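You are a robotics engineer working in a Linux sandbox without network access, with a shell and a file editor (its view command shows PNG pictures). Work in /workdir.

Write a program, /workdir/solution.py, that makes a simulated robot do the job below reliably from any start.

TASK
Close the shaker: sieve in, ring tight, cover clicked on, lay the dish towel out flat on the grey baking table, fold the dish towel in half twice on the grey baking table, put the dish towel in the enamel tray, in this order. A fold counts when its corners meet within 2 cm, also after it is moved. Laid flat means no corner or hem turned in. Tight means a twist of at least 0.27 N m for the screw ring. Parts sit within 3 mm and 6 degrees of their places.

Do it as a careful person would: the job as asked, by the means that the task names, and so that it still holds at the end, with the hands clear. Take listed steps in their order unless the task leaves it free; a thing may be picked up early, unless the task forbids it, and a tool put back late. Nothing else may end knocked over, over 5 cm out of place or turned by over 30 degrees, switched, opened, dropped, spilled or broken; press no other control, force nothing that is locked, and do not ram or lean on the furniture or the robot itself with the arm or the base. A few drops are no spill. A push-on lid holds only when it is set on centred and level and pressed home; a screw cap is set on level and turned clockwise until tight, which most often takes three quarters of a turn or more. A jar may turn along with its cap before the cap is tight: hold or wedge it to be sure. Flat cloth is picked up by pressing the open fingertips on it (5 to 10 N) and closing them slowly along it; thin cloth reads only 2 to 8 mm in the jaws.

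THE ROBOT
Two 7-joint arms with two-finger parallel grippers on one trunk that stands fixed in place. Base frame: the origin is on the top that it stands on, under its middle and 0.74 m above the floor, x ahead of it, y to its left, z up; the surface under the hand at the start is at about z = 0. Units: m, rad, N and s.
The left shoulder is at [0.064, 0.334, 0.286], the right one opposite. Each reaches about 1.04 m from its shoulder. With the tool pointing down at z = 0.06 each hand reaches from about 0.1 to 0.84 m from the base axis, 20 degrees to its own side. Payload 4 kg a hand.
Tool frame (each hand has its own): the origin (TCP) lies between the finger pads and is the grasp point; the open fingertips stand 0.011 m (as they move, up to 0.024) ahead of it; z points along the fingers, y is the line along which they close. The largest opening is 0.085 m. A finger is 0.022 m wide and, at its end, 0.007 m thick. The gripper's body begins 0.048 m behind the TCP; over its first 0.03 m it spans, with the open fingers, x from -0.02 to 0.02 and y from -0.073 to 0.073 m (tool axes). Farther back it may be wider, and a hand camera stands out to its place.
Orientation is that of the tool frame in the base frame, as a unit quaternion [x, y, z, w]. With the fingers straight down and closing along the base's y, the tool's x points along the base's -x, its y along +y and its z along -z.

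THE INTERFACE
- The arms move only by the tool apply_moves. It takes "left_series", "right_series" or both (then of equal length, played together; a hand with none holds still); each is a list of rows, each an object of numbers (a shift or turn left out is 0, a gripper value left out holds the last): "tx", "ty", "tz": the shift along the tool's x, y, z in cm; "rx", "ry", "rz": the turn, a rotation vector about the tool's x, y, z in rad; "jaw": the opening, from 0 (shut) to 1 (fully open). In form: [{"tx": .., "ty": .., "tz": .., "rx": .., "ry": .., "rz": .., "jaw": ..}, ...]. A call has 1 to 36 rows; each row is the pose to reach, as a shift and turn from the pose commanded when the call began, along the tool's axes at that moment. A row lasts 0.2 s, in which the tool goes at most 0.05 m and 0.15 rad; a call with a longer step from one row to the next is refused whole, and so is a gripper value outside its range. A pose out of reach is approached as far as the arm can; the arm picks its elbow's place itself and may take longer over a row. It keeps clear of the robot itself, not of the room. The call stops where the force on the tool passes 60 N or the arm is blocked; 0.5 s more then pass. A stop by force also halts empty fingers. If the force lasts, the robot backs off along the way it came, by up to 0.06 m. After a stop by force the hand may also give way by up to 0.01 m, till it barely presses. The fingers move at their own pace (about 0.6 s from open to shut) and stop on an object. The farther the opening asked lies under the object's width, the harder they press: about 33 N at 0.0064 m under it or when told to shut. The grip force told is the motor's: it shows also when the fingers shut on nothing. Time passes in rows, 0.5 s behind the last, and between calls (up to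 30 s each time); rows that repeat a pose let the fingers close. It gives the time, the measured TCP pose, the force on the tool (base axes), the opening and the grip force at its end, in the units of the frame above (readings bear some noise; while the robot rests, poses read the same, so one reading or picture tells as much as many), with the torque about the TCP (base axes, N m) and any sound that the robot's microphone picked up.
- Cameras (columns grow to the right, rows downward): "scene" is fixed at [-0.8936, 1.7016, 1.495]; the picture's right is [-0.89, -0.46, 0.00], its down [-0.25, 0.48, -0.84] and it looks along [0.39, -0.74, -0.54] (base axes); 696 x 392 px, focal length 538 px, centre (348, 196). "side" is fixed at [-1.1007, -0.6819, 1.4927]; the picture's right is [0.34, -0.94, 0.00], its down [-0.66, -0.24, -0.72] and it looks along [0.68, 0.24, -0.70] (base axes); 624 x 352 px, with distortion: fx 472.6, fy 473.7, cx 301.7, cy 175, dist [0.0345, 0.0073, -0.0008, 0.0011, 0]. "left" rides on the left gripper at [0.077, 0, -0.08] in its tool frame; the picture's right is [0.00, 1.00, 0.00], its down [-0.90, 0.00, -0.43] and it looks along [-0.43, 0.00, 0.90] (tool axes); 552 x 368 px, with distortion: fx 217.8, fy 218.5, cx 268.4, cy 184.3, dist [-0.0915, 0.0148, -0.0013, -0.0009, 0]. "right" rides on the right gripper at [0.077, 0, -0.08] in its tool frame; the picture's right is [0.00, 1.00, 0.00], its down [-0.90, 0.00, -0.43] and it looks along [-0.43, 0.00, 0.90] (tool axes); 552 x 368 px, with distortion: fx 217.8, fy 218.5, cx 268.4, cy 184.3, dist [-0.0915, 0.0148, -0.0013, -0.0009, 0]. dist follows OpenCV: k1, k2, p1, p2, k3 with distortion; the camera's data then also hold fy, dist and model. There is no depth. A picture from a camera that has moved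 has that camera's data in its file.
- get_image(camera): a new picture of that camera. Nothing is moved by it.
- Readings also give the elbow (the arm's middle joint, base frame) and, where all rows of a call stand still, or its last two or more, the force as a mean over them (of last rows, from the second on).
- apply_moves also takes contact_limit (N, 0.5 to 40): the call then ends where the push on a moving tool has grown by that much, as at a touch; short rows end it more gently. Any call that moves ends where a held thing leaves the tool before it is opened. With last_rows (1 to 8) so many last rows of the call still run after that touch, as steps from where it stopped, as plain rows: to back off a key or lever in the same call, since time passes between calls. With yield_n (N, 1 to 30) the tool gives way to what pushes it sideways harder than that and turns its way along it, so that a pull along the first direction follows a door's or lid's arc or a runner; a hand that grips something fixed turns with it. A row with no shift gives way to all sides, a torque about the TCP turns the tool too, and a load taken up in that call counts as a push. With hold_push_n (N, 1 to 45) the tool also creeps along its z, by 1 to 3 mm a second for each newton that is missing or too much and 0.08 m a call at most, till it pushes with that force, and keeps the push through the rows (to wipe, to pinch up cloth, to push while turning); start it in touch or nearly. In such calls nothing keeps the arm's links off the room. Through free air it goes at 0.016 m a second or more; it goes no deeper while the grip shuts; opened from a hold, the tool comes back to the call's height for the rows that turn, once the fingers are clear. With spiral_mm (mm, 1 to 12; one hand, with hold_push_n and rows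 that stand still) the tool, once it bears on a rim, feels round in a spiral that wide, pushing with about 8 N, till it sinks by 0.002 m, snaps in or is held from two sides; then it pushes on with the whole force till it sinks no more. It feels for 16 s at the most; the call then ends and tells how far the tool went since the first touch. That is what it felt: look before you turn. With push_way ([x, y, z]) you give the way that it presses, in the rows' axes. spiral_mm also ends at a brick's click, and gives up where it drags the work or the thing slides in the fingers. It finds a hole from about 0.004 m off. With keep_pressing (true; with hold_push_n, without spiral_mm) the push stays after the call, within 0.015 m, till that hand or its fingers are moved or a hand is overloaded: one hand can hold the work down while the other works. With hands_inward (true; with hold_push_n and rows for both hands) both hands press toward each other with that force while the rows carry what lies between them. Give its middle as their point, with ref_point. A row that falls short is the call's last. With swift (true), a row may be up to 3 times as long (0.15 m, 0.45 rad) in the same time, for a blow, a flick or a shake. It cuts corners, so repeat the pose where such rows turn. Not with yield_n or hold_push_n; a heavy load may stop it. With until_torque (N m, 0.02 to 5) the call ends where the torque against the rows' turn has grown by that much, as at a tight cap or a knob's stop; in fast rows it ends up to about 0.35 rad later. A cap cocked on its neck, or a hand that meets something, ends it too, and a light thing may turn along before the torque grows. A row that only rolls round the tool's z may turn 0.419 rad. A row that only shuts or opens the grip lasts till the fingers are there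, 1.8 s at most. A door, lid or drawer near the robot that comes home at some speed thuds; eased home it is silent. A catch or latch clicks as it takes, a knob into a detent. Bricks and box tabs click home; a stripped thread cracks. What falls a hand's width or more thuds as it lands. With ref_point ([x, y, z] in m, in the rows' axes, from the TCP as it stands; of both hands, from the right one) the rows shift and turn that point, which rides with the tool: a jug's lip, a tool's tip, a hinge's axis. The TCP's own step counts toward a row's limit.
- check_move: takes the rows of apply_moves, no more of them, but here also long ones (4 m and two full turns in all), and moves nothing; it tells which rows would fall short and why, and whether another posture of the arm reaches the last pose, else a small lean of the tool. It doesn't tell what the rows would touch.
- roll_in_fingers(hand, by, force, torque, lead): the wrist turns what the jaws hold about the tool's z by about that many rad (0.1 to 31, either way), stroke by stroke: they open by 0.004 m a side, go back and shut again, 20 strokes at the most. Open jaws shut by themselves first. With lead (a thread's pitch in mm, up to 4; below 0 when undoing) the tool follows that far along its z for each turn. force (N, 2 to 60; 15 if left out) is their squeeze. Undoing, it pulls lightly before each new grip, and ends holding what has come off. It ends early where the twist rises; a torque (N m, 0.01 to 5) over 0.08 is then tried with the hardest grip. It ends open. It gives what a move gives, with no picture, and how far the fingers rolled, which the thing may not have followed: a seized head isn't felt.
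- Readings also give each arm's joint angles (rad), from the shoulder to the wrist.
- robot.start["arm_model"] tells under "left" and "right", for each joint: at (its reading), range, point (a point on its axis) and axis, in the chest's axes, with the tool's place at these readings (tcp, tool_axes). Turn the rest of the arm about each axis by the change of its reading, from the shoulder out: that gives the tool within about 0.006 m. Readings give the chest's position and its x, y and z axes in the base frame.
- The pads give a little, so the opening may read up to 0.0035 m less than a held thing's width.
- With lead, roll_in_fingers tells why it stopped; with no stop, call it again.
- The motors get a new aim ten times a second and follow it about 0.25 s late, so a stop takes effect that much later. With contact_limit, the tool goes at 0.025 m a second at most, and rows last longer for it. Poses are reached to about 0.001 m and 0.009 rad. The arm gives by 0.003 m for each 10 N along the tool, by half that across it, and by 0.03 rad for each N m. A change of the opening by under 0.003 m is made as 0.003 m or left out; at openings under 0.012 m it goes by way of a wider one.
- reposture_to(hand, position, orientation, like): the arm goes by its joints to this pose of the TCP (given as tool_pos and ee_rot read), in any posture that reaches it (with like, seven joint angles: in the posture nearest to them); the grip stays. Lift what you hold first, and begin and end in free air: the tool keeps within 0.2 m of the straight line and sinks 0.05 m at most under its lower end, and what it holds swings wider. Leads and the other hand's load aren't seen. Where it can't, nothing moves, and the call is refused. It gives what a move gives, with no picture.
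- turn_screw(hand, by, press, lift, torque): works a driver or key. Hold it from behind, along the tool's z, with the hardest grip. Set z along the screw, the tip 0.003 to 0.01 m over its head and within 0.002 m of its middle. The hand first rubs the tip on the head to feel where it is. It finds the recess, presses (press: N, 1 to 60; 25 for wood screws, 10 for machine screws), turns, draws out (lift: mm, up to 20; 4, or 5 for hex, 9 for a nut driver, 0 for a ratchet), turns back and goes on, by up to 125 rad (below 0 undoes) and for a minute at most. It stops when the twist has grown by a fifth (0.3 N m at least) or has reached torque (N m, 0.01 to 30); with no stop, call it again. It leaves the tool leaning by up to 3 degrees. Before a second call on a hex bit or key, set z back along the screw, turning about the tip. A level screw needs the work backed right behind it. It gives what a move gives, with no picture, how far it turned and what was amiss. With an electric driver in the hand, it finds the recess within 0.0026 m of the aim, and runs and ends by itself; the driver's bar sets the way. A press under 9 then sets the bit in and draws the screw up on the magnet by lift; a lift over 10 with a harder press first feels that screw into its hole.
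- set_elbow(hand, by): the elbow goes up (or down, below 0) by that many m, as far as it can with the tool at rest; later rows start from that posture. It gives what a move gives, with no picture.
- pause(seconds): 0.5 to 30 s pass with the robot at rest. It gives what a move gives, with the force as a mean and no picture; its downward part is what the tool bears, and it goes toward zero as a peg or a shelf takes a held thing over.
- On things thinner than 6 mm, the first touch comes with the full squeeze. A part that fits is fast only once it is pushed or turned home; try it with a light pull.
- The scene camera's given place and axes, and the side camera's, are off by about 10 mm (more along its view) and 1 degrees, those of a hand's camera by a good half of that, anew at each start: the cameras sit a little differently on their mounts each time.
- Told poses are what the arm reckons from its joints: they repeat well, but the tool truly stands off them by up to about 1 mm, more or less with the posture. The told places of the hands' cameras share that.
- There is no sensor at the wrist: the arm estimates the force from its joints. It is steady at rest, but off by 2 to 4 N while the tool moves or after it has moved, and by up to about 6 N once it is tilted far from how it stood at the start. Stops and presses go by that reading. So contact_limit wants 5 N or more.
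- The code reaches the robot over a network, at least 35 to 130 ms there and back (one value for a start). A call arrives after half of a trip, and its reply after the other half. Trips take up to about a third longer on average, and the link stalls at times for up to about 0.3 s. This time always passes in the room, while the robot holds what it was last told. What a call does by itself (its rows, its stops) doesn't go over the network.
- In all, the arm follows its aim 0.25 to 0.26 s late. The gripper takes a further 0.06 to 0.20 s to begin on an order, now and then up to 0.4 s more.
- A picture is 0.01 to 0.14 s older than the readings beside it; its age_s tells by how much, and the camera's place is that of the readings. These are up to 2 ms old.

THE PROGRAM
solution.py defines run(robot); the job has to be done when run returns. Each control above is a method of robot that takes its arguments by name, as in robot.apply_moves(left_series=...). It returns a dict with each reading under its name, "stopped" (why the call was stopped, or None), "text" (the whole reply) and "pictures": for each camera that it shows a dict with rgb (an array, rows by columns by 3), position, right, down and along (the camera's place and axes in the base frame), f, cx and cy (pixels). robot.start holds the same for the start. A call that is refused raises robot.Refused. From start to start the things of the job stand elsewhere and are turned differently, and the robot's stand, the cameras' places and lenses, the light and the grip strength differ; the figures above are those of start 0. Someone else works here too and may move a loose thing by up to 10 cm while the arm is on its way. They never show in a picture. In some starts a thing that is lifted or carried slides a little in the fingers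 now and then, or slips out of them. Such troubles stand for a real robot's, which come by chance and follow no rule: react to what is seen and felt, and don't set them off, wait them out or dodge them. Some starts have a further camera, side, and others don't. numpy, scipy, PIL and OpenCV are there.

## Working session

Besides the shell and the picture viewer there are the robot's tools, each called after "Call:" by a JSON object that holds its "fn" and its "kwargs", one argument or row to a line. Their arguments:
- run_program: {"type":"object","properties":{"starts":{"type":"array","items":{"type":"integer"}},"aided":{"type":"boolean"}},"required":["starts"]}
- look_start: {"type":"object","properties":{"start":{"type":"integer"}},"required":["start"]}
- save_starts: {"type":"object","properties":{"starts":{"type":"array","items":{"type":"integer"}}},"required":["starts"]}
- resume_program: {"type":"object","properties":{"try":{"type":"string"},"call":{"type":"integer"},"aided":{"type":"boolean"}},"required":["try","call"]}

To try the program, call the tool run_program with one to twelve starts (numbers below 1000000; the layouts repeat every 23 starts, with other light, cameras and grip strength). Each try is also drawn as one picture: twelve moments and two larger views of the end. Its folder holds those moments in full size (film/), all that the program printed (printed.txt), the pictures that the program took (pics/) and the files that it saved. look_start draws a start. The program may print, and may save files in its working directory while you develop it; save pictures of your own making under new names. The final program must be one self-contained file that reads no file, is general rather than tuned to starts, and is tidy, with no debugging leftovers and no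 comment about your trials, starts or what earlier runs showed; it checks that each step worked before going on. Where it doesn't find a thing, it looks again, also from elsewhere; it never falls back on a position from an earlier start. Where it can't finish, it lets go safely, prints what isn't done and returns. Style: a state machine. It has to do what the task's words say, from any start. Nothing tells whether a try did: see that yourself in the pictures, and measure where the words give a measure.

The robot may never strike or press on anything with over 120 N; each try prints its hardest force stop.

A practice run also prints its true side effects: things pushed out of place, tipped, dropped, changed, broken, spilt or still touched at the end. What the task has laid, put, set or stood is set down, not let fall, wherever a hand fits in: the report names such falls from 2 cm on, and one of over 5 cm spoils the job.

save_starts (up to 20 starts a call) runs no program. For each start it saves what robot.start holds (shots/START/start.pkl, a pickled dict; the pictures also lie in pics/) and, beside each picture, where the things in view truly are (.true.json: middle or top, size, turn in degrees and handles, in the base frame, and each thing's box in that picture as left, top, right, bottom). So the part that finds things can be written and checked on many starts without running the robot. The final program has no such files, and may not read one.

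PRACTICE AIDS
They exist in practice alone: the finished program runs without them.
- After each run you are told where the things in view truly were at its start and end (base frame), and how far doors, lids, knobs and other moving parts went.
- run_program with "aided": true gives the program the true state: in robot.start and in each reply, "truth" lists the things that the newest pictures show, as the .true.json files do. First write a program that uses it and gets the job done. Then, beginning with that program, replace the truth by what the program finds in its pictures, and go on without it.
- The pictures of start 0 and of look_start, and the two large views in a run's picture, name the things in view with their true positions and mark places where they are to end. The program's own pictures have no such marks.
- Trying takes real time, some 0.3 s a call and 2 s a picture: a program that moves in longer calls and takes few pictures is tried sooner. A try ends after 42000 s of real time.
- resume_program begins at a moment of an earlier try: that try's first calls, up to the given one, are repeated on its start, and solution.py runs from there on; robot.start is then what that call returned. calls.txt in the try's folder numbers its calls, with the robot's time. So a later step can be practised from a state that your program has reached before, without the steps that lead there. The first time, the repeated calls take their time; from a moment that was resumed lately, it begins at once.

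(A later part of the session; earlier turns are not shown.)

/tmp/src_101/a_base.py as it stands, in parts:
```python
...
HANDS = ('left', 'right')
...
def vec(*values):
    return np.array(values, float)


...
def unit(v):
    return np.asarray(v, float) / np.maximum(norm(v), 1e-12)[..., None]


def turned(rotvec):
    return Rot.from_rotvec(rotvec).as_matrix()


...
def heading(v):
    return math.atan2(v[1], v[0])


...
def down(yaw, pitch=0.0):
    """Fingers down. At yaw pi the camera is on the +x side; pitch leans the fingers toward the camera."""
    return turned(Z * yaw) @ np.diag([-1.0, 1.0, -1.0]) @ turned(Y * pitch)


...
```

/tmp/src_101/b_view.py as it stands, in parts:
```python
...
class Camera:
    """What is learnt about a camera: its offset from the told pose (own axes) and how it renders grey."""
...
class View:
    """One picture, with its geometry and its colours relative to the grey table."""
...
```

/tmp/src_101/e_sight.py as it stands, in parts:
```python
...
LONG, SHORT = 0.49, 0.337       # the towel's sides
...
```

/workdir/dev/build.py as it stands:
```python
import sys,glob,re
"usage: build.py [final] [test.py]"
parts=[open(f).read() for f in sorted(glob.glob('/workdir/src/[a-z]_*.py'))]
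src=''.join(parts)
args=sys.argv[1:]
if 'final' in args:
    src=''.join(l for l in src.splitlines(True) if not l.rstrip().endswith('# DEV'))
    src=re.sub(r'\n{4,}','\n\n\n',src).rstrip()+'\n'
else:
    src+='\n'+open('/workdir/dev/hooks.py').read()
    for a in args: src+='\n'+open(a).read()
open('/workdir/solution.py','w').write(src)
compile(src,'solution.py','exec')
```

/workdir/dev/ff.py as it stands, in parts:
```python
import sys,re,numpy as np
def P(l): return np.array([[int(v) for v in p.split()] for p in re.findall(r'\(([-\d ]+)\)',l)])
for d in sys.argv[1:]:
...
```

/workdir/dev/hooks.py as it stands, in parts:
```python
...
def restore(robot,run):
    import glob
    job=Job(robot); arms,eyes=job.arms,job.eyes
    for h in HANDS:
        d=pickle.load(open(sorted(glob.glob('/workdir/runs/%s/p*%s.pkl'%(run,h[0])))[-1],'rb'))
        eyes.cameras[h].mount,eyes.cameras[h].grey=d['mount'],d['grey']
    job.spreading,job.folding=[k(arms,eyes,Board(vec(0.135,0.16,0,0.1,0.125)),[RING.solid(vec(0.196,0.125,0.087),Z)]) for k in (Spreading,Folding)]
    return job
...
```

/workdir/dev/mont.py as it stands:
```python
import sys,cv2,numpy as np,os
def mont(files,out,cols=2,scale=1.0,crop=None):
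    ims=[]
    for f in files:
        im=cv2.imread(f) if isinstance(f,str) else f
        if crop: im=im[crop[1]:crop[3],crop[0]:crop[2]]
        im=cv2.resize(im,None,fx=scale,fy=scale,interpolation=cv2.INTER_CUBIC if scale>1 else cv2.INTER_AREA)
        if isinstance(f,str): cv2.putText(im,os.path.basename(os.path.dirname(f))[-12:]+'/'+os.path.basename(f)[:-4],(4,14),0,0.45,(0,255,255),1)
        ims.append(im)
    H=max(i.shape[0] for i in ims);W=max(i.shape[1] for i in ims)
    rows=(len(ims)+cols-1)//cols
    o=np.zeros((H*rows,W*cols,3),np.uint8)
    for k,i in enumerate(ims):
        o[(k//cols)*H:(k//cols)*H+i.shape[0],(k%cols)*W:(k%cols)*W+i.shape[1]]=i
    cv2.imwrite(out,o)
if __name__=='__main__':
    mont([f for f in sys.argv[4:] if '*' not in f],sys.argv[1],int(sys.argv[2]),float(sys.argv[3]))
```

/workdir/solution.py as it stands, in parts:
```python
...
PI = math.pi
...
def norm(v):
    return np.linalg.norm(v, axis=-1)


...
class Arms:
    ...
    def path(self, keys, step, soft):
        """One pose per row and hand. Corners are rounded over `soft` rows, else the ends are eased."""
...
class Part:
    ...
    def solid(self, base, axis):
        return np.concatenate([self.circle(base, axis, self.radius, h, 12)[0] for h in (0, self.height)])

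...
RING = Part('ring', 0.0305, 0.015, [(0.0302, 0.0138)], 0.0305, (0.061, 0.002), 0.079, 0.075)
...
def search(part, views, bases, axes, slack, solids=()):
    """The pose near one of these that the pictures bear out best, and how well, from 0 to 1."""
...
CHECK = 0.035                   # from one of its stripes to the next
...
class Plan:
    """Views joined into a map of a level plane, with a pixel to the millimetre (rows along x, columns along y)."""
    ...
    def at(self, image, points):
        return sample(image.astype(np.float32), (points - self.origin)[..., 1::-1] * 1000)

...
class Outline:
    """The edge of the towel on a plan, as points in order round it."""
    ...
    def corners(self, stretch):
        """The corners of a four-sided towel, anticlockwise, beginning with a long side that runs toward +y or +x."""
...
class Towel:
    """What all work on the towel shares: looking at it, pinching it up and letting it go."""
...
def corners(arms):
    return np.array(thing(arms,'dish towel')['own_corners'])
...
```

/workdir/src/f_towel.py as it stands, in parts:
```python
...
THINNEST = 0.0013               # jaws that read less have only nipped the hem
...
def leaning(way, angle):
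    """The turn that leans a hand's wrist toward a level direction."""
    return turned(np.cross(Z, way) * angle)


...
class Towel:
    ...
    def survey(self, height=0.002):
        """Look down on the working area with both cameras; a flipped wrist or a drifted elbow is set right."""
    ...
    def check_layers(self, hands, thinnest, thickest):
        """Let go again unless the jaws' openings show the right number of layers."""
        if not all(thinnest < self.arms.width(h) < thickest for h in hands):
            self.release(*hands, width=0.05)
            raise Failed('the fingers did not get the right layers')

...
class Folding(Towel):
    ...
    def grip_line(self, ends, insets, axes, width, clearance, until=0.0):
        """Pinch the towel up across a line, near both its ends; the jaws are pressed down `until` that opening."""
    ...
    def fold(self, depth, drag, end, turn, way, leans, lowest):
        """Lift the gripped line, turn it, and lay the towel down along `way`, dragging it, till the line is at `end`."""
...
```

```bash
cd /workdir/runs; python3 ../dev/diff.py 101_start2* 105* 106* 2>&1 | cut -c1-260; ls -d 0[5-9]* | tr '\n' ' '; python3 ../dev/diff.py 06[0-9]* 07* 08[7-9]* 09* 100* 2>&1 | grep apex | cut -c1-240
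```

```text
tart201 init short far -7 near 10 | shut far -7 near 10 (moved 17 19)| closed far -5 near 10 (moved 22 21)| apex far 3 near 6, inner -5| landed far 2 near 10, inner -3| survey far 3 near 11, inner -3|
tart202 init short far 5 near -3 | shut far 6 near -3 (moved 16 16)| closed far 5 near 21 (moved 19 39)| apex far 22 near 23, inner 6| landed far 18 near 27, inner 7| survey far 17 near 28, inner 6|
tart205 init short far 4 near 3 | shut far 4 near 3 (moved 17 19)| closed far 3 near 6 (moved 18 21)| survey far -2 near 5, inner -9|
tart206 init short far -5 near 8 | shut far -6 near 8 (moved 15 17)| closed far -3 near 15 (moved 20 33)| apex far 9 near 16, inner -5| landed far 5 near 19, inner -2| survey far 5 near 19, inner -2|
tart208 init short far -5 near 7 | shut far -5 near 8 (moved 13 19)| closed far -2 near 7 (moved 20 17)| apex far 7 near 12, inner -3| landed far 7 near 17, inner 0| survey far 7 near 17, inner 0|
tart210 init short far 4 near -1 | shut far 9 near -1 (moved 14 19)| closed far 13 near 0 (moved 17 21)| survey far 5 near 6, inner -1| 
tart210 init short far 7 near -1 | shut far 7 near -1 (moved 16 18)| closed far 7 near -2 (moved 19 15)| apex far 12 near 2, inner 5| landed far 15 near 6, inner 4| survey far 15 near 6, inner 4|
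tart211 init short far -6 near 15 | shut far -7 near 15 (moved 15 18)| closed far -4 near 20 (moved 21 33)| survey far -1 near 4, inner -4|
tart211 init short far -6 near 15 | shut far -3 near 18 (moved 20 30)| closed far -3 near 17 (moved 20 29)| apex far 8 near 21, inner 1| landed far 8 near 26, inner 2| survey far 8 near 26, inner 2|
tart211 init short far -6 near 15 | shut far -6 near 15 (moved 19 25)| closed far -5 near 21 (moved 20 33)|
050_start3 051_start3 052_start3 053_start3 054_start3 055_start3 056_start3 057_start3 057_start6 058_start6 059_start6 060_start6 061_start6 062_start6 063_start6 064_start6 065_start6 066_start6 067_start4 067_start8 067_start9 068_start4 068_start8 068_start9 069_start4 070_start4 071_start4 072_start4 073_start4 074_start4 075_start4 076_start4 077_start4 078_start4 079_start4 080_start4 081_start4 082_start4 083_start4 084_start4 085_start4 086_start4 087_start4 088_start4 089_start4 090_start4 091_start4 092_start4 093_start4 094_start4 095_start4 096_start4 097_start4 098_start4 099_start4 tart4 init short far -2 near 7 | shut far -1 near 7 (moved 35 35)| apex far 0 near 18, inner -14| landed far 0 near 26, inner -8| survey far 0 near 26, inner -8|
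tart4 init short far -2 near 7 | shut far -2 near 6 (moved 25 30)| closed far -3 near 10 (moved 33 30)| apex far 3 near 13, inner -13| landed far 1 near 34, inner -10|
tart4 init short far -2 near 7 | shut far -2 near 10 (moved 24 29)| closed far -1 near 10 (moved 35 14)| apex far 4 near 22, inner -36| landed far 2 near 25, inner -28|
tart4 init short far -2 near 7 | shut far -2 near 6 (moved 14 16)| closed far -2 near 8 (moved 17 21)| apex far 2 near 9, inner -4| landed far 3 near 15, inner 2|
tart4 init short far -2 near 7 | shut far -3 near 7 (moved 13 19)| closed far -2 near 11 (moved 16 26)| apex far 4 near 15, inner -12| landed far 4 near 32, inner 1| survey far 5 near 32, inner 1|
tart4 init short far -2 near 7 | shut far -3 near 6 (moved 13 16)| closed far -2 near 14 (moved 17 28)| apex far 9 near 9, inner -17| landed far 7 near 29, inner -6| survey far 6 near 29, inner -6|
tart4 init short far -2 near 7 | shut far -3 near 7 (moved 13 17)| closed far -2 near 9 (moved 18 23)| apex far 5 near 14, inner -4| landed far 3 near 33, inner 2| survey far 4 near 33, inner 3|
tart4 init short far -2 near 7 | shut far -3 near 7 (moved 13 18)| closed far -3 near 10 (moved 16 23)| apex far 2 near 12, inner -3| landed far 2 near 19, inner 0| survey far 3 near 20, inner 0|
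tart4 init short far -2 near 7 | shut far -3 near 6 (moved 12 16)| closed far -2 near 6 (moved 16 17)| apex far 6 near 11, inner 0| landed far 6 near 20, inner 3| survey far 5 near 20, inner 2|
tart4 init short far -2 near 7 | shut far -3 near 7 (moved 14 15)| closed far -2 near 6 (moved 18 15)| apex far 5 near 9, inner 0| landed far 4 near 14, inner 2| survey far 3 near 14, inner 2|
tart100 init short far 12 near -18 | shut far 12 near -17 (moved 14 17)| closed far 12 near -18 (moved 16 17)| apex far 13 near -2, inner 10| landed far 14 near -1, inner 16| survey far 14 near -1, inner 16|
tart107 init short far -18 near 18 | shut far -18 near 17 (moved 13 18)| closed far -17 near 17 (moved 20 16)| apex far -4 near 10, inner -8| landed far -13 near 26, inner -14| survey far -13 near 27, inner -15| 
tart107 init short far -16 near 6 | shut far -15 near 5 (moved 15 17)| closed far -15 near 4 (moved 15 17)| apex far -7 near 10, inner -17| landed far -8 near 28, inner -16| survey far -8 near 28, inner -16|
tart109 init short far -23 near 12 | shut far -22 near 11 (moved 16 20)| closed far -19 near 11 (moved 20 18)| apex far -10 near 10, inner -16| landed far -14 near 15, inner -19| survey far -14 near 15, inner -19|
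tart120 init short far -18 near 10 | shut far -18 near 9 (moved 14 18)| closed far -15 near 11 (moved 18 25)| apex far 6 near 18, inner -16| landed far -5 near 22, inner -20| survey far -6 near 22, inner -20|
```

```bash
cd /workdir/runs; grep -nE "^(STATE|LINE|RECT|GAPS)" 101_start211/log.txt | cut -c1-170 | sed -n 1,60p | grep -vE "GAPS (shut|hang|taut|laid)" | tail -32; sed -n 108,114p 101_start211/calls.txt | cut -c1-100
```

```text
122:STATE inspect call 101 t 189.3
126:GAPS survey (672 -250 2) (672 237 2) (330 244 6) (351 -247 1) 01:487 32:491 03:321 12:342 02:600 13:580 0.96
127:RECT [[667, -236], [674, 236], [327, 245], [347, -245]] sides [472, 348, 491, 321] bulge 7 skew 6 blunt [3, 2, 6, 6]
128:STATE inspect corners call 104 t 192.1
129:STATE square up call 104 t 192.1
135:STATE inspect call 109 t 203.1
140:GAPS survey (676 -252 1) (680 236 3) (337 243 6) (348 -249 1) 01:488 32:492 03:328 12:343 02:599 13:587 0.98
141:RECT [[670, -244], [683, 235], [334, 244], [346, -247]] sides [480, 349, 491, 324] bulge 6 skew 3 blunt [2, 3, 5, 3]
142:STATE inspect corners call 113 t 208.6
143:RECT [[670, -243], [681, 236], [338, 245], [347, -249]] sides [480, 343, 493, 323] bulge 7 skew 2 blunt [2, 2, 3, 2]
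144:STATE first fold call 113 t 208.6
145:LINE [675, -4, 0] [337, -2, 0]
153:GAPS closed (682 -231 1) (683 218 3) (340 225 7) (347 -228 1) 01:449 32:453 03:335 12:343 02:570 13:558 0.92
155:GAPS apex (628 -222 31) (617 -178 30) (281 -184 30) (296 -211 28) 01:45 32:30 03:332 12:336 02:349 13:322 0.07
157:GAPS landed (629 -98 2) (623 -98 1) (278 -96 1) (293 -100 3) 01:6 32:15 03:336 12:345 02:351 13:330 0.5
160:STATE inspect half call 129 t 241.3
164:GAPS survey (629 -98 2) (623 -98 1) (278 -96 1) (293 -100 3) 01:6 32:15 03:336 12:345 02:351 13:330 0.5
165:RECT [[280, -101], [625, -101], [626, 146], [285, 146]] sides [345, 247, 341, 246] bulge 7 skew 4 blunt [5, 4, 2, 2]
166:STATE second fold call 132 t 244.9
174:LINE [452, 142, 0] [457, -100, 0]
181:GAPS closed (608 -102 2) (604 -102 1) (306 -101 1) (326 -104 3) 01:4 32:20 03:282 12:298 02:302 13:278 0.45
186:STATE inspect half call 148 t 268.0
191:GAPS survey (610 -101 2) (606 -102 1) (293 -98 1) (313 -102 3) 01:4 32:20 03:297 12:313 02:317 13:293 0.46
192:RECT [[296, -104], [609, -106], [608, 143], [301, 145]] sides [313, 249, 307, 248] bulge 10 skew 0 blunt [5, 6, 3, 4]
196:GAPS survey (610 -101 2) (606 -102 1) (293 -98 1) (313 -102 3) 01:4 32:20 03:297 12:313 02:317 13:293 0.46
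197:RECT [[296, -103], [608, -107], [608, 143], [300, 145]] sides [312, 250, 308, 248] bulge 11 skew 0 blunt [5, 7, 2, 4]
200:STATE inspect call 156 t 277.9
204:GAPS survey (610 -101 2) (606 -102 1) (293 -98 1) (313 -102 3) 01:4 32:20 03:297 12:313 02:317 13:293 0.46
205:RECT [[292, -96], [611, -102], [611, 134], [295, 140]] sides [318, 236, 316, 236] bulge 6 skew -4 blunt [3, 7, 2, 4]
206:STATE untangle call 159 t 279.2
218:GAPS survey (469 267 1) (429 201 6) (464 17 1) (449 22 2) 01:77 32:15 03:245 12:187 02:250 13:180 0.34
232:GAPS survey (419 -148 1) (512 149 4) (422 -82 1) (473 -372 25) 01:311 32:295 03:231 12:247 02:66 13:522 0.45
108 202.1 s apply_moves
109 203.1 s apply_moves
110 204.1 s apply_moves
111 208.6 s apply_moves
112 208.7 s get_image
113 208.9 s get_image
114 212.8 s apply_moves
```

```bash
cd /workdir; cat > dev/t.py <<'EOF'
class V:
    inset=0.032; tow_width,anchored=0.065,0
N=int(os.getcwd().split('/')[-1][:3]) if 'runs' in os.getcwd() else 0
def run(robot):
    job=restore(robot,'101_start211'); f,arms,eyes=job.folding,job.arms,job.eyes
    twist,slant={107:(0.2,0),108:(0,0.004),109:(0.2,0.004)}[N]
    ends={'left':vec(0.675,-0.004+slant,0),'right':vec(0.337,-0.002-slant,0)}
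    back, far = unit(ends['right'] - ends['left']), ends['left'][0]
    off_the_wall = {'left': np.interp(far, (0.675, 0.7), (0.425, 0.6)), 'right': np.interp(far, (0.675, 0.7), (0.275, 0.55))}
    f.grip_line(ends, (0.017, 0.017), {h: turned(Z*twist) @ leaning(back, off_the_wall[h]) @ down(heading(back)) for h in HANDS}, 0.046, 0.003)
    f.check_layers(HANDS, THINNEST, 0.007)
    f.fold(LONG / 2 - 0.012, 0.1, vec(0.46, 0.13, 0), -heading(-back), Y, (0.6, 0.6), 0.013)
    f.survey(0.004)
EOF
python3 dev/build.py dev/t.py
```

```text
(no output)
```

Call:
{"fn": "resume_program", "kwargs": {
  "try": "101_start211",
  "call": 113,
  "aided": true
}}

```text
start 211: the program ran to its end; ended at 240 s after 19 calls; force stops 0; side effects: none; picture: runs/107_start211/film.png
truly, at the start (base frame, m): sieve top middle [0.263, 0.229, 0.018], turned -85.0 degrees; screw ring middle [0.047, 0.229, 0.02], turned -90.0 degrees; dust cover middle [0.08, 0.115, 0.019], turned -90.0 degrees; dish towel middle [0.193, -0.237, 0.025], its own corners [[0.267, -0.345, 0.001], [0.157, -0.23, 0.001], [0.082, -0.209, 0.013], [0.257, -0.311, 0.041]], 16% lying open; grey baking table top [0.33, -0.23, 0.0], turned 90.0 degrees; towel tray top [0.133, -0.55, 0.004], turned -100.0 degrees; shaker can middle [0.195, 0.125, 0.055], turned -90.0 degrees
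truly, at the end (base frame, m): sieve top middle [0.263, 0.229, 0.018], turned -85.0 degrees; screw ring middle [0.047, 0.229, 0.02], turned -90.0 degrees; dust cover middle [0.08, 0.115, 0.019], turned -90.0 degrees; dish towel middle [0.453, 0.02, 0.002], its own corners [[0.624, -0.101, 0.003], [0.622, -0.099, 0.001], [0.276, -0.091, 0.001], [0.288, -0.095, 0.003]], 51% lying open; grey baking table top [0.33, -0.23, 0.0], turned 90.0 degrees; towel tray top [0.133, -0.55, 0.004], turned -100.0 degrees; shaker can middle [0.195, 0.125, 0.055], turned -90.0 degrees; small drying board middle [0.135, 0.16, 0.006], turned -90.0 degrees
truly, parts that move: pink mailer right outer wall turns from 90 (shut) to 0 (open) degrees: -0 at the start, -0 to -0 on the way, -0 at the end; pink mailer right front ear turns from 90 (shut) to 0 (open) degrees: -0 at the start, -0 to -0 on the way, -0 at the end; pink mailer right inner wall turns from 90 (shut) to 0 (open) degrees: 0 at the start, 0 to 0 on the way, 0 at the end; pink mailer front wall turns from 90 (shut) to 0 (open) degrees: 0 at the start, 0 to 0 on the way, 0 at the end; pink mailer left inner wall turns from 90 (shut) to 0 (open) degrees: 0 at the start, 0 to 0 on the way, 0 at the end; pink mailer left outer wall turns from 90 (shut) to 0 (open) degrees: 0 at the start, 0 to 0 on the way, 0 at the end; pink mailer left front ear turns from 90 (shut) to 0 (open) degrees: -0 at the start, -0 to -0 on the way, -0 at the end
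```

```bash
cd /workdir; grep -E "^(GAPS|FAILED)" runs/107*/log.txt; tail -3 runs/107*/printed.txt | cut -c1-200
```

```text
GAPS shut (677 -229 1) (686 218 3) (343 222 7) (342 -217 1) 01:447 32:439 03:335 12:343 02:561 13:554 0.88
GAPS closed (678 -229 1) (683 219 3) (340 221 6) (342 -217 1) 01:448 32:438 03:336 12:343 02:562 13:553 0.89
GAPS apex (624 -231 32) (617 -181 30) (285 -195 29) (295 -218 26) 01:50 32:25 03:329 12:332 02:340 13:324 0.07
GAPS landed (624 -100 3) (622 -99 1) (276 -91 1) (288 -94 3) 01:3 32:12 03:336 12:346 02:348 13:334 0.5
GAPS survey (624 -101 3) (622 -99 1) (276 -91 1) (288 -95 3) 01:3 32:12 03:336 12:346 02:348 13:334 0.51
```

Call:
{"fn": "resume_program", "kwargs": {
  "try": "101_start211",
  "call": 113,
  "aided": true
}}

```text
start 211: the program ran to its end; ended at 240 s after 19 calls; force stops 0; side effects: none; picture: runs/108_start211/film.png
truly, at the start (base frame, m): sieve top middle [0.263, 0.229, 0.018], turned -85.0 degrees; screw ring middle [0.047, 0.229, 0.02], turned -90.0 degrees; dust cover middle [0.08, 0.115, 0.019], turned -90.0 degrees; dish towel middle [0.193, -0.237, 0.025], its own corners [[0.267, -0.345, 0.001], [0.157, -0.23, 0.001], [0.082, -0.209, 0.013], [0.257, -0.311, 0.041]], 16% lying open; grey baking table top [0.33, -0.23, 0.0], turned 90.0 degrees; towel tray top [0.133, -0.55, 0.004], turned -100.0 degrees; shaker can middle [0.195, 0.125, 0.055], turned -90.0 degrees
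truly, at the end (base frame, m): sieve top middle [0.263, 0.229, 0.018], turned -85.0 degrees; screw ring middle [0.047, 0.229, 0.02], turned -90.0 degrees; dust cover middle [0.08, 0.115, 0.019], turned -90.0 degrees; dish towel middle [0.456, 0.017, 0.002], its own corners [[0.616, -0.118, 0.001], [0.638, -0.081, 0.001], [0.292, -0.098, 0.001], [0.282, -0.099, 0.001]], 51% lying open; grey baking table top [0.33, -0.23, 0.0], turned 90.0 degrees; towel tray top [0.133, -0.55, 0.004], turned -100.0 degrees; shaker can middle [0.195, 0.125, 0.055], turned -90.0 degrees; small drying board middle [0.135, 0.16, 0.006], turned -90.0 degrees
truly, parts that move: pink mailer left inner wall turns from 90 (shut) to 0 (open) degrees: 0 at the start, 0 to 0 on the way, 0 at the end; pink mailer left outer wall turns from 90 (shut) to 0 (open) degrees: 0 at the start, 0 to 0 on the way, 0 at the end; pink mailer left front ear turns from 90 (shut) to 0 (open) degrees: -0 at the start, -0 to -0 on the way, -0 at the end
```

```bash
cd /workdir; grep -E "^(GAPS|FAILED)" runs/108*/log.txt
```

```text
GAPS shut (683 -233 1) (686 216 3) (342 224 7) (347 -229 1) 01:449 32:453 03:336 12:344 02:570 13:559 0.92
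GAPS closed (682 -233 1) (688 209 2) (346 222 6) (347 -229 1) 01:442 32:451 03:335 12:342 02:565 13:555 0.89
GAPS apex (617 -211 14) (634 -179 51) (296 -188 31) (288 -214 30) 01:51 32:27 03:329 12:338 02:322 13:348 0.07
GAPS landed (616 -117 1) (638 -80 1) (292 -98 1) (282 -99 1) 01:43 32:10 03:334 12:346 02:324 13:356 0.5
GAPS survey (616 -118 1) (638 -81 1) (292 -98 1) (282 -99 1) 01:43 32:10 03:334 12:346 02:324 13:356 0.51
```

```bash
cd /workdir; sed -n 1,75p src/b_view.py; cat dev/cset.py | head -30
```

```text
# ---------------------------------------------------------------- pictures

class Camera:
    """What is learnt about a camera: its offset from the told pose (own axes) and how it renders grey."""

    def __init__(self):
        self.mount, self.grey = np.zeros(6), None


class View:
    """One picture, with its geometry and its colours relative to the grey table."""

    def __init__(self, picture, camera, tool=None, load=None):
        self.camera, self.tool, self.load = camera, tool, load
        self.told = np.array(picture['position'], float)
        self.told_axes = Rot.from_matrix(np.column_stack([picture[k] for k in ('right', 'down', 'along')])).as_matrix()
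        self.focal = vec(picture['f'], picture.get('fy', picture['f']))
        self.centre = vec(picture['cx'], picture['cy'])
        self.dist = np.array(picture.get('dist', np.zeros(5)), float)
        rgb = picture['rgb'].astype(np.float32)
        level = rgb.mean(axis=2)
        bright = (level >= np.median(level)) & (rgb.max(axis=2) < 250)
        if camera.grey is None:
            camera.grey = np.median(rgb[bright] / level[bright, None], axis=0)
        self.rgb = rgb / (camera.grey * np.median(level[bright])).astype(np.float32)
        red, green, blue = cv2.split(cv2.GaussianBlur(self.rgb, (0, 0), 0.6))
        self.level = (red + green + blue) / 3
        self.redness = np.log((red + 0.06) / (green + 0.06))
        self.yellowness = np.log((green + 0.06) / (blue + 0.06))
        self.colour = cv2.merge([self.level, 1.5 * (red - green), 1.5 * (green - blue)])

    @property
    def place(self):
        return self.told + self.told_axes @ self.camera.mount[:3]

    @property
    def axes(self):
        return self.told_axes @ turned(self.camera.mount[3:])

    def project(self, points):
        local = (points - self.place) @ self.axes
        flat = local[..., :2] / np.maximum(local[..., 2:], 1e-3)
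        x, y = np.moveaxis(flat / np.maximum(norm(flat) / 2, 1)[..., None], -1, 0)
        k1, k2, p1, p2, k3 = self.dist
        r2 = x * x + y * y
        scale = 1 + r2 * (k1 + r2 * (k2 + r2 * k3))
        return np.stack([x * scale + 2 * p1 * x * y + p2 * (r2 + 2 * x * x),
                         y * scale + 2 * p2 * x * y + p1 * (r2 + 2 * y * y)], axis=-1) * self.focal + self.centre

    def rays(self, pixels):
        matrix = np.array([[self.focal[0], 0, self.centre[0]], [0, self.focal[1], self.centre[1]], [0, 0, 1]])
        flat = cv2.undistortPoints(np.array(pixels, float).reshape(-1, 1, 2), matrix, self.dist).reshape(-1, 2)
        return unit(np.c_[flat, np.ones(len(flat))] @ self.axes.T)

    def on_plane(self, pixels, height):
        rays = self.rays(pixels)
        return self.place + rays * ((height - self.place[2]) / np.minimum(rays[:, 2:], -1e-3))

    def clear(self, solids=(), margin=3):
        """1 where the picture is hidden neither by the hand's fingers and load nor by the hull of one of the solids."""
        mask = np.ones(self.level.shape, np.uint8)
        solids = list(solids)
        if self.tool is not None:
            position, axes, width = self.tool
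            tip, half = tip_ahead(width), width / 2
            sections = [(0.011, half, half + 0.008, tip), (0.011, half, half + 0.012, tip - 0.036),
                        (0.019, half - 0.006, half + 0.03, tip - 0.042), (0.02, 0, 0.075, -0.055)]
            solids += [] if self.load is None else [position + self.load @ axes.T]
            for side in (-1, 1):
                rims = [[(x * s, y * side, z) for s in (-1, 1) for y in (inner, outer)] for x, inner, outer, z in sections]
                solids += [position + np.array(a + b) @ axes.T for a, b in zip(rims, rims[1:])]
        for solid in solids:
            cv2.fillConvexPoly(mask, cv2.convexHull(np.round(self.project(solid)).astype(np.int32)), 0)
        return cv2.erode(mask, np.ones((2 * margin + 1,) * 2), borderValue=0).astype(np.float32)
import re,glob,pickle,sys
def cases(runs):
    out=[]
    for run in runs:
        pics={'left':[],'right':[]}
        for l in open(run+'/log.txt'):
            m=re.match(r'\d+ pic (p\d+)([lr])',l)
            if m: pics['left' if m[2]=='l' else 'right'].append(run+'/'+m[1]+m[2]+'.pkl')
            m=re.match(r"CORNER (\w+) \[(-?\d+), (-?\d+)\] reach \[(-?\d+), (-?\d+)\].*'(c\d)', 'd', (-?\d+), 'z', (-?\d+)",l)
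            if m: out.append(dict(run=run,hand=m[1],corner=(int(m[2])/1000,int(m[3])/1000,0),c=m[6],d=int(m[7]),z=int(m[8]),files=pics[m[1]][-2:]))
    return out
```

```bash
cd /workdir; sed -n 125,160p src/b_view.py; cat > dev/face.py <<'EOF'
import sys,glob,re,pickle,numpy as np,os
os.chdir('/tmp'); sys.path.insert(0,'/workdir')
import solution as S
from solution import *
S.say=lambda *a:None
def load(f):
    d=pickle.load(open(f,'rb')); cam=Camera(); cam.mount,cam.grey=d['mount'],d['grey']; h=d['cam']; L=d['last']
    return View(d,cam,(np.array(L[h+'_tool_pos']),Rot.from_quat(L[h+'_ee_rot']).as_matrix(),L[h+'_gripper_width'])),d
def stripe_depth(o,start,end):
    along=unit(end-start); inside=np.cross(Z,along); depths=np.arange(-0.02,0.1,0.0005); found=[]
    for u in np.arange(0.04,norm(end-start)-0.09,0.035):
        pts=start+(u+np.arange(0,2*CHECK,0.001))[:,None]*along+depths[:,None,None]*inside
        if o.plan.at(o.plan.seen,pts).min()<0.99: continue
        p=o.plan.at(o.plan.dye,pts).mean(axis=1); d=depths-depths[np.argmax(p>0.2*p[depths>0.03].mean())]
        w=(d>0.006)&(d<=0.006+2*CHECK)
        found.append(np.angle(-p[w]@np.exp(2j*PI*d[w]/CHECK))%(2*PI)*CHECK/(2*PI))
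    return np.median(found) if found else np.nan
for run in sys.argv[1:]:
    pics={}; out=[]
    for l in open(run+'/log.txt'):
        m=re.match(r'\d+ pic (p\d+)([lr])',l)
        if m: pics[m[2]]=run+'/'+m[1]+m[2]+'.pkl'
        if l.startswith(('STATE smooth','STATE first fold')):
            (a,d),(b,_)=load(pics['l']),load(pics['r'])
            try: o=Outline(Plan([a,b],Towel.MIDDLE,(0.25,0.38),[RING.solid(vec(0.196,0.125,0.087),Z)],0.002)); c=o.corners((0.06,0.28))
            except Failed: continue
            t=np.array(next(t for t in d['truth'] if t['name']=='dish towel')['own_corners'])
            s=[stripe_depth(o,c[i],c[(i+1)%4])*1000 for i in range(4)]
            out.append('c%d %.1f %.1f|'%(norm(t-c[0]).argmin(),s[0]-s[2],s[1]-s[3]))
    print(run[-8:],*out)
EOF
python3 dev/face.py /workdir/runs/101_start2* /workdir/runs/100_* /workdir/runs/067_* 2>&1 | tail -30
```

```text
        for view, image, clear in sights:
            points, along, shows = outline(values, view)
            pixels, normals = edge_normals(view, points, along)
            offset, contrast = nearest_edges(image, pixels, normals, reach)
            shows = shows & (sample(clear, pixels) > 0.9)
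            weight = np.sqrt(np.clip(contrast / (3 * faint), 0, 1)) * (contrast > faint) * shows
            found.append((view, pixels + normals * offset[:, None], normals, weight))
            shown += shows.sum()

        def misses(v):
            return np.concatenate([((view.project(outline(v, view)[0]) - edge) * normals).sum(axis=1) * weight
                                   for view, edge, normals, weight in found])

        scale = 0.25 * reach
        values = least_squares(lambda v: np.r_[np.arcsinh(misses(v) / scale) * scale, prior(v)], values,
                               x_scale=0.01, max_nfev=12).x
    weights = np.concatenate([f[3] for f in found])
    return values, ((np.abs(misses(values)) < 0.8 * weights) & (weights > 0)).sum() / max(shown, 12)


class Eyes:
    """Takes pictures with the hand cameras."""

    def __init__(self, arms):
        self.arms, self.cameras = arms, {h: Camera() for h in HANDS}

    def look(self, hand, load=None):
        """A new view; load is the outline of what the hand holds, as points in the tool's frame."""
        picture = self.arms.call('get_image', camera=hand)['pictures'][hand]
        keep(self.arms, hand, picture, self.cameras[hand])  # DEV
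        return View(picture, self.cameras[hand], (self.arms.place(hand), self.arms.axes(hand), self.arms.width(hand)), load)

    def look_from(self, hand, position, axes, load=None):
        self.arms.travel(hand, position, axes, OPEN if load is None else None)
        return self.look(hand, load)

start200 c0 6.7 28.8| c0 6.5 28.1| c3 -7.9 28.1| c0 -9.7 28.0|
start201 c3 -8.2 27.3| c0 8.2 27.9| c0 7.9 27.9|
start202 c3 -5.4 28.7| c3 -6.5 28.4|
start203 c0 6.4 28.0| c0 5.9 28.5| c3 -7.2 28.0|
start204 c3 -8.4 28.6| c3 -8.1 28.5| c0 8.4 28.7| c3 -6.8 27.7|
start205 c0 7.2 28.5| c3 -6.0 28.4| c3 -6.9 28.4|
start206 c3 -8.3 28.1| c0 6.6 28.5| c0 7.5 28.0|
start207 c3 -6.3 28.7| c0 6.3 28.5| c3 -7.0 28.4|
start208 c3 -7.4 27.9| c0 -25.4 28.3| c0 7.3 28.0|
start209 c3 -6.0 28.3| c0 8.7 28.5| c3 -6.2 27.6|
start210 c3 -7.9 27.1| c3 -8.5 27.0| c3 -8.8 27.8| c3 -8.8 27.6|
start211 c0 7.7 28.4| c0 7.8 28.9| c3 -9.0 28.2| c0 8.3 28.3|
start100 c0 7.2 28.3| c3 -8.4 28.3| c3 -8.4 28.4|
start102 c3 -7.8 27.7| c0 9.1 28.3| c0 8.2 28.0| c2 -4.4 -27.7| c2 -5.2 -27.4|
start107 c0 7.6 28.9| c0 7.5 28.4| c0 7.6 28.0| c0 7.8 28.0|
start109 c0 6.0 27.8| c0 5.7 27.7|
start113
start120 c3 -8.0 26.7| c0 6.8 28.2| c0 6.8 27.7|
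7_start4
7_start8
7_start9
```

```bash
cd /workdir/runs; python3 - <<'EOF'
import re,glob
for d in sorted(glob.glob('101_start2*')):
    L=open(d+'/log.txt').read().split('\n'); last=None; seq=[]; rect=''; g=''
    for i,l in enumerate(L):
        if l.startswith('GAPS survey'): g=' '.join(re.findall(r'\([-\d ]+\)',l))+' '+l.split()[-1]; rect='norect'
        if l.startswith('RECT'): rect=l[l.index('sides'):]
        if l.startswith('STATE'):
            n=l.split(' call')[0][6:]
            if n in('spread','untangle') and seq[-2:] in(['spread','inspect'],['wipe','inspect'],['smooth','inspect'],['square up','inspect']): print(d[-3:],seq[-2],'->',n,l.split()[-1],g,rect)
            seq.append(n)
EOF
for n in 202 204; do grep -B7 -m1 "FAILED spread a pose" 101_start$n/log.txt | cut -c1-230; done
```

```text
200 spread -> spread 265.5 (326 -227 1) (361 255 12) (688 237 15) (649 -227 19) 0.99 sides [487, 341, 489, 337] bulge 5 skew -9 blunt [16, 9, 8, 7]
200 smooth -> spread 352.6 (678 -233 6) (674 232 1) (368 271 1) (341 -217 1) 0.99 sides [487, 348, 491, 334] bulge 8 skew -10 blunt [3, 33, 6, 7]
200 smooth -> spread 559.1 (673 -224 4) (658 242 1) (347 276 1) (332 -213 1) 1.0 sides [489, 346, 489, 334] bulge 6 skew -9 blunt [4, 28, 2, 5]
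202 spread -> spread 185.2 (563 -251 13) (391 194 1) (480 213 9) (418 -186 1) 0.4 norect
202 spread -> spread 212.8 (355 -287 1) (549 123 8) (309 281 12) (512 -123 16) 0.5 norect
202 spread -> spread 561.5 (671 -236 1) (662 230 1) (422 276 1) (329 -209 3) 0.86 norect
203 spread -> spread 358.8 (399 -279 1) (333 205 1) (662 254 3) (666 -173 2) 0.96 sides [479, 338, 486, 331] bulge 29 skew -6 blunt [48, 2, 7, 7]
204 spread -> spread 185.7 (453 -236 3) (527 206 8) (427 199 4) (533 -248 3) 0.38 sides [496, 52, 486, 203] bulge 52 skew 74 blunt [17, 19, 32, 17]
204 spread -> spread 224.3 (589 -237 1) (602 208 9) (495 250 2) (492 -235 19) 0.53 sides [449, 172, 500, 213] bulge 13 skew 47 blunt [17, 11, 7, 22]
204 smooth -> spread 365.9 (310 -235 1) (307 230 1) (611 282 1) (639 -207 1) 0.98 sides [492, 340, 484, 331] bulge 9 skew 10 blunt [11, 1, 40, 2]
204 smooth -> spread 500.3 (607 -301 1) (631 189 1) (295 203 1) (296 -275 1) 0.98 sides [489, 343, 483, 329] bulge 5 skew -6 blunt [6, 12, 2, 21]
205 spread -> spread 411.9 (685 -231 17) (655 226 15) (328 234 1) (433 -205 1) 0.89 sides [445, 352, 473, 303] bulge 37 skew -8 blunt [0, 16, 5, 53]
205 spread -> spread 446.5 (317 -259 4) (324 231 1) (672 223 1) (613 -258 13) 0.95 sides [497, 351, 458, 309] bulge 7 skew 1 blunt [13, 8, 1, 3]
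206 smooth -> spread 417.2 (372 -275 10) (368 187 27) (683 228 1) (689 -249 5) 0.97 sides [480, 346, 481, 332] bulge 6 skew -13 blunt [14, 7, 27, 7]
207 spread -> spread 179.8 (422 -246 1) (323 225 1) (508 219 3) (500 -215 17) 0.6 sides [473, 252, 462, 173] bulge 23 skew 15 blunt [7, 12, 7, 21]
207 spread -> spread 204.8 (600 -267 1) (609 225 11) (323 223 3) (293 -214 12) 0.88 sides [487, 304, 484, 303] bulge 10 skew -2 blunt [6, 1, 4, 13]
207 wipe -> spread 288.2 (361 -296 4) (334 197 1) (670 208 1) (669 -259 24) 0.99 sides [495, 339, 487, 338] bulge 19 skew 5 blunt [27, 9, 4, 6]
207 smooth -> spread 426.0 (626 -252 5) (617 234 5) (284 229 8) (325 -216 1) 0.98 sides [485, 340, 485, 334] bulge 6 skew 14 blunt [6, 2, 8, 28]
207 smooth -> spread 535.7 (365 -311 1) (343 182 4) (683 196 1) (679 -273 1) 0.99 sides [491, 345, 489, 338] bulge 23 skew -3 blunt [35, 9, 4, 5]
208 smooth -> spread 345.1 (364 -273 7) (344 216 7) (680 236 1) (698 -250 6) 0.98 sides [489, 339, 481, 341] bulge 5 skew -15 blunt [3, 4, 1, 11]
209 spread -> spread 279.4 (531 -248 1) (566 221 1) (339 268 1) (392 -205 3) 0.71 norect
209 smooth -> spread 384.4 (280 -225 4) (305 228 1) (632 227 3) (609 -259 6) 0.97 sides [485, 341, 486, 332] bulge 7 skew -15 blunt [2, 6, 13, 24]
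209 smooth -> spread 474.3 (677 -258 4) (685 223 10) (352 245 4) (351 -235 12) 0.99 sides [490, 339, 486, 339] bulge 6 skew -3 blunt [8, 16, 1, 18]
209 spread -> spread 510.6 (309 -231 1) (326 232 13) (620 264 1) (642 -216 10) 0.92 sides [484, 299, 488, 331] bulge 6 skew -16 blunt [11, 0, 17, 9]
210 spread -> spread 504.9 (670 -232 1) (653 228 13) (395 273 4) (334 -210 11) 0.91 sides [443, 286, 491, 345] bulge 13 skew 17 blunt [6, 12, 4, 10]
211 wipe -> spread 497.6 (309 -200 1) (297 253 1) (599 308 2) (645 -172 2) 0.97 sides [490, 342, 487, 334] bulge 16 skew 21 blunt [6, 5, 39, 3]
81 apply t=153.8(1) l [0.6098, 0.2638, 0.0843] F[-0.8, -1.1, -2.3] w0.0460 g0 r [0.4637, -0.1657, 0.0847] F[0.7, -0.8, 0.0] w0.0464 g0
82 apply t=155.0(4) l [0.6118, 0.2639, 0.0246] F[0.1, -1.6, -1.5] w0.0460 g0 r [0.4624, -0.166, 0.0236] F[1.7, 0.7, 0.1] w0.0464 g0
83 apply t=157.4(21) l [0.6121, 0.26, 0.0267] F[-1.5, -6.0, 8.1] w0.0023 g22 r [0.4654, -0.1631, 0.0249] F[2.3, 2.2, 9.2] w0.0023 g30
GAPS shut (600 -292 15) (371 125 1) (598 288 5) (467 -162 2) 01:475 32:468 03:186 12:279 02:580 13:302 0.56
86 apply t=158.5(7) l [0.6103, 0.2623, 0.0443] F[-0.5, -2.5, -1.4] w0.0023 g22 r [0.4628, -0.1652, 0.0446] F[1.4, 3.4, -1.7] w0.0023 g29
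87 apply t=162.6(37) l [0.5367, 0.2443, 0.2011] F[-1.5, -7.0, -3.7] w0.0027 g22 r [0.4705, -0.197, 0.2097] F[2.1, 6.0, -2.5] w0.0023 g30
    | left hand out of reach, approached as far as the arm can: row 16 (row 16: joint 6, 7 at its end (1 is at the shoulder); short by 0.01 m and 0.14 rad)
FAILED spread a pose was out of reach
73 apply t=151.0(1) l [0.6417, 0.2004, 0.0849] F[0.5, 0.0, 0.1] w0.0461 g0 r [0.4388, -0.1851, 0.0851] F[-0.1, 0.6, 1.4] w0.0461 g0
74 apply t=152.1(6) l [0.6431, 0.2025, 0.0239] F[0.3, 0.4, 1.5] w0.0461 g0 r [0.4382, -0.1845, 0.0238] F[1.1, 0.5, 1.2] w0.0461 g0
75 apply t=158.9(79) l [0.6441, 0.2001, 0.0264] F[-1.4, -1.0, 7.5] w0.0032 g9 r [0.4385, -0.1847, 0.026] F[1.7, 1.4, 7.3] w0.0029 g22
GAPS shut (481 -235 3) (621 186 1) (438 139 4) (595 -291 2) 01:443 32:457 03:127 12:188 02:376 13:477 0.45
78 apply t=160.0(12) l [0.6427, 0.2021, 0.0466] F[0.0, 0.5, 0.6] w0.0029 g7 r [0.4371, -0.1854, 0.0484] F[0.8, -0.1, 0.6] w0.0029 g22
79 apply t=163.8(42) l [0.54, 0.2113, 0.195] F[0.4, 0.4, 0.1] w0.0029 g8 r [0.4582, -0.203, 0.2006] F[1.3, -0.8, 0.3] w0.0029 g22
    | left hand out of reach, approached as far as the arm can: row 15 (row 15: joint 6, 7 at its end (1 is at the shoulder); short by 0.005 m and 0.07 rad)
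FAILED spread a pose was out of reach
```

```bash
cd /workdir/runs; python3 - <<'EOF'
import re,glob,numpy as np
for d in sorted(glob.glob('09[5-9]*')+glob.glob('100_*')+glob.glob('101_*')):
    L=open(d+'/log.txt').read().split('\n'); src=open(d+'/solution.py').read()
    tow=re.search(r'tray.axes @ \((0\.0[^)]*)\)',src)
    for i,l in enumerate(L):
        if l.startswith('TRAY') and 'tray' not in locals() or l.startswith('TRAY') and not L[i-1].startswith('RECT'): 
            m=re.match(r'TRAY \[([-\d.]+), ([-\d.]+).*\] (-?\d+)',l); tray=np.array([float(m[1]),float(m[2])])*1000,np.radians(int(m[3]))
        if l.startswith('INSIDE'):
            r=[x for x in L[i-4:i] if x.startswith('RECT')]; g=[x for x in L[i-6:i] if x.startswith('GAPS')][-1]
            c,y=tray; R=np.array([[np.cos(y),-np.sin(y)],[np.sin(y),np.cos(y)]])
            G=np.array([[int(v) for v in p.split()][:2] for p in re.findall(r'\(([-\d ]+)\)',g)]).mean(0)
            q=np.array(eval(r[-1][5:r[-1].index(' sides')])) if r else None
            print(d,tow and tow[1],c.round(),round(np.degrees(y)),((q-c)@R).round().astype(int).tolist() if r else '', 'open',((G-c)@R).round(),l)
EOF
```

```text
100_start100 0.092, 0.057, 0 [ 125. -644.] 12 [[-138, -93], [111, -94], [112, 78], [-150, 64]] open [97. 71.] INSIDE -0.0047 True
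100_start107 0.092, 0.057, 0 [ 152. -602.] -8 [[-122, -82], [114, -121], [138, 53], [-101, 77]] open [128.  39.] INSIDE -0.0064 True
100_start109 0.092, 0.057, 0 [ 176. -662.] 26 [[-126, -89], [116, -104], [115, 81], [-129, 65]] open [108.  70.] INSIDE -0.0215 True
100_start120 0.092, 0.057, 0 [ 146. -665.] -12 [[-115, -79], [117, -126], [153, 48], [-97, 87]] open [141.  36.] INSIDE -0.0028 True
101_start201 0.092 + 0.015 * sharp, 0.052, 0 [ 176. -659.] 26 [[-110, -95], [121, -35], [86, 131], [-152, 62]] open [ 80. 116.] INSIDE 0.0009 True
101_start202 0.092 + 0.015 * sharp, 0.052, 0 [ 134. -560.] -2 [[-139, -81], [106, -58], [64, 139], [-175, 62]] open [ 69. 112.] INSIDE 0.0219 False
101_start206 0.092 + 0.015 * sharp, 0.052, 0 [ 167. -662.] 2 [[-117, -83], [122, -65], [111, 111], [-147, 78]] open [102. 102.] INSIDE -0.0087 True
101_start208 0.092 + 0.015 * sharp, 0.052, 0 [ 173. -554.] -2 [[-129, -93], [108, -71], [91, 106], [-160, 69]] open [ 85. 101.] INSIDE 0.0047 True
101_start210 0.092 + 0.015 * sharp, 0.052, 0 [ 128. -593.] 0 [[-135, -94], [107, -64], [79, 116], [-168, 70]] open [ 78. 105.] INSIDE 0.017 True
```

```bash
cd /workdir/runs; diff <(sed -n '/def tow_path/,/def lies_in/p' 100_start109/solution.py) <(sed -n '/def tow_path/,/def lies_in/p' 101_start201/solution.py); sed -n '/^class V/,$p' 101_start201/solution.py | head -12 | cut -c1-200; for d in 100_start100 100_start107 100_start109 100_start120; do grep -B3 "STATE put away" $d/log.txt | grep RECT | tail -1; done; python3 ../dev/mont.py /tmp/m.png 3 1 $(for d in 100_start109 100_start120 101_start201 101_start202 101_start208 101_start210; do ls $d/p*r.png | awk -v n=$(grep -B4 -m1 INSIDE $d/log.txt | grep -o "p[0-9]*r" | tail -1) '$0~n'; done)
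```

```text
3,4c3,5
<         trail = tray.axes @ turned(Z * 0.68)[:, 0]
<         first, last = tip + back * 0.225, tray.centre - tray.axes @ (0.092, 0.057, 0) + trail * 0.2
---
>         sharp = np.interp(heading(tray.axes[:, 0]), (-0.2, 0.2), (1, 0))
>         trail = tray.axes @ turned(Z * (0.68 + 0.1 * sharp))[:, 0]
>         first, last = tip + back * 0.225, tray.centre - tray.axes @ (0.092 + 0.015 * sharp, 0.052, 0) + trail * 0.2
15c16
<         self.pinch({'right': (tip - out * 0.0255, axes, out)}, 0.065, 8, 0.008, step=0.0048)
---
>         self.pinch({'right': (tip - out * (V.tow_width / 2 - 0.007), axes, out)}, V.tow_width, 8, 0.008, step=0.0048, anchored=V.anchored)
class View:
    """One picture, with its geometry and its colours relative to the grey table."""

    def __init__(self, picture, camera, tool=None, load=None):
        self.camera, self.tool, self.load = camera, tool, load
        self.told = np.array(picture['position'], float)
        self.told_axes = Rot.from_matrix(np.column_stack([picture[k] for k in ('right', 'down', 'along')])).as_matrix()
        self.focal = vec(picture['f'], picture.get('fy', picture['f']))
        self.centre = vec(picture['cx'], picture['cy'])
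        self.dist = np.array(picture.get('dist', np.zeros(5)), float)
        rgb = picture['rgb'].astype(np.float32)
        level = rgb.mean(axis=2)
RECT [[325, -113], [563, -93], [558, 82], [312, 59]] sides [239, 175, 247, 173] bulge 7 skew 9 blunt [1, 2, 15, 2]
RECT [[327, -110], [565, -91], [544, 86], [297, 57]] sides [239, 178, 249, 170] bulge 6 skew -11 blunt [3, 1, 6, 12]
RECT [[331, -117], [564, -91], [554, 85], [306, 48]] sides [235, 176, 251, 167] bulge 7 skew 7 blunt [3, 2, 8, 0]
RECT [[327, -118], [565, -88], [552, 94], [309, 51]] sides [240, 183, 247, 170] bulge 5 skew 15 blunt [6, 1, 12, 7]
```

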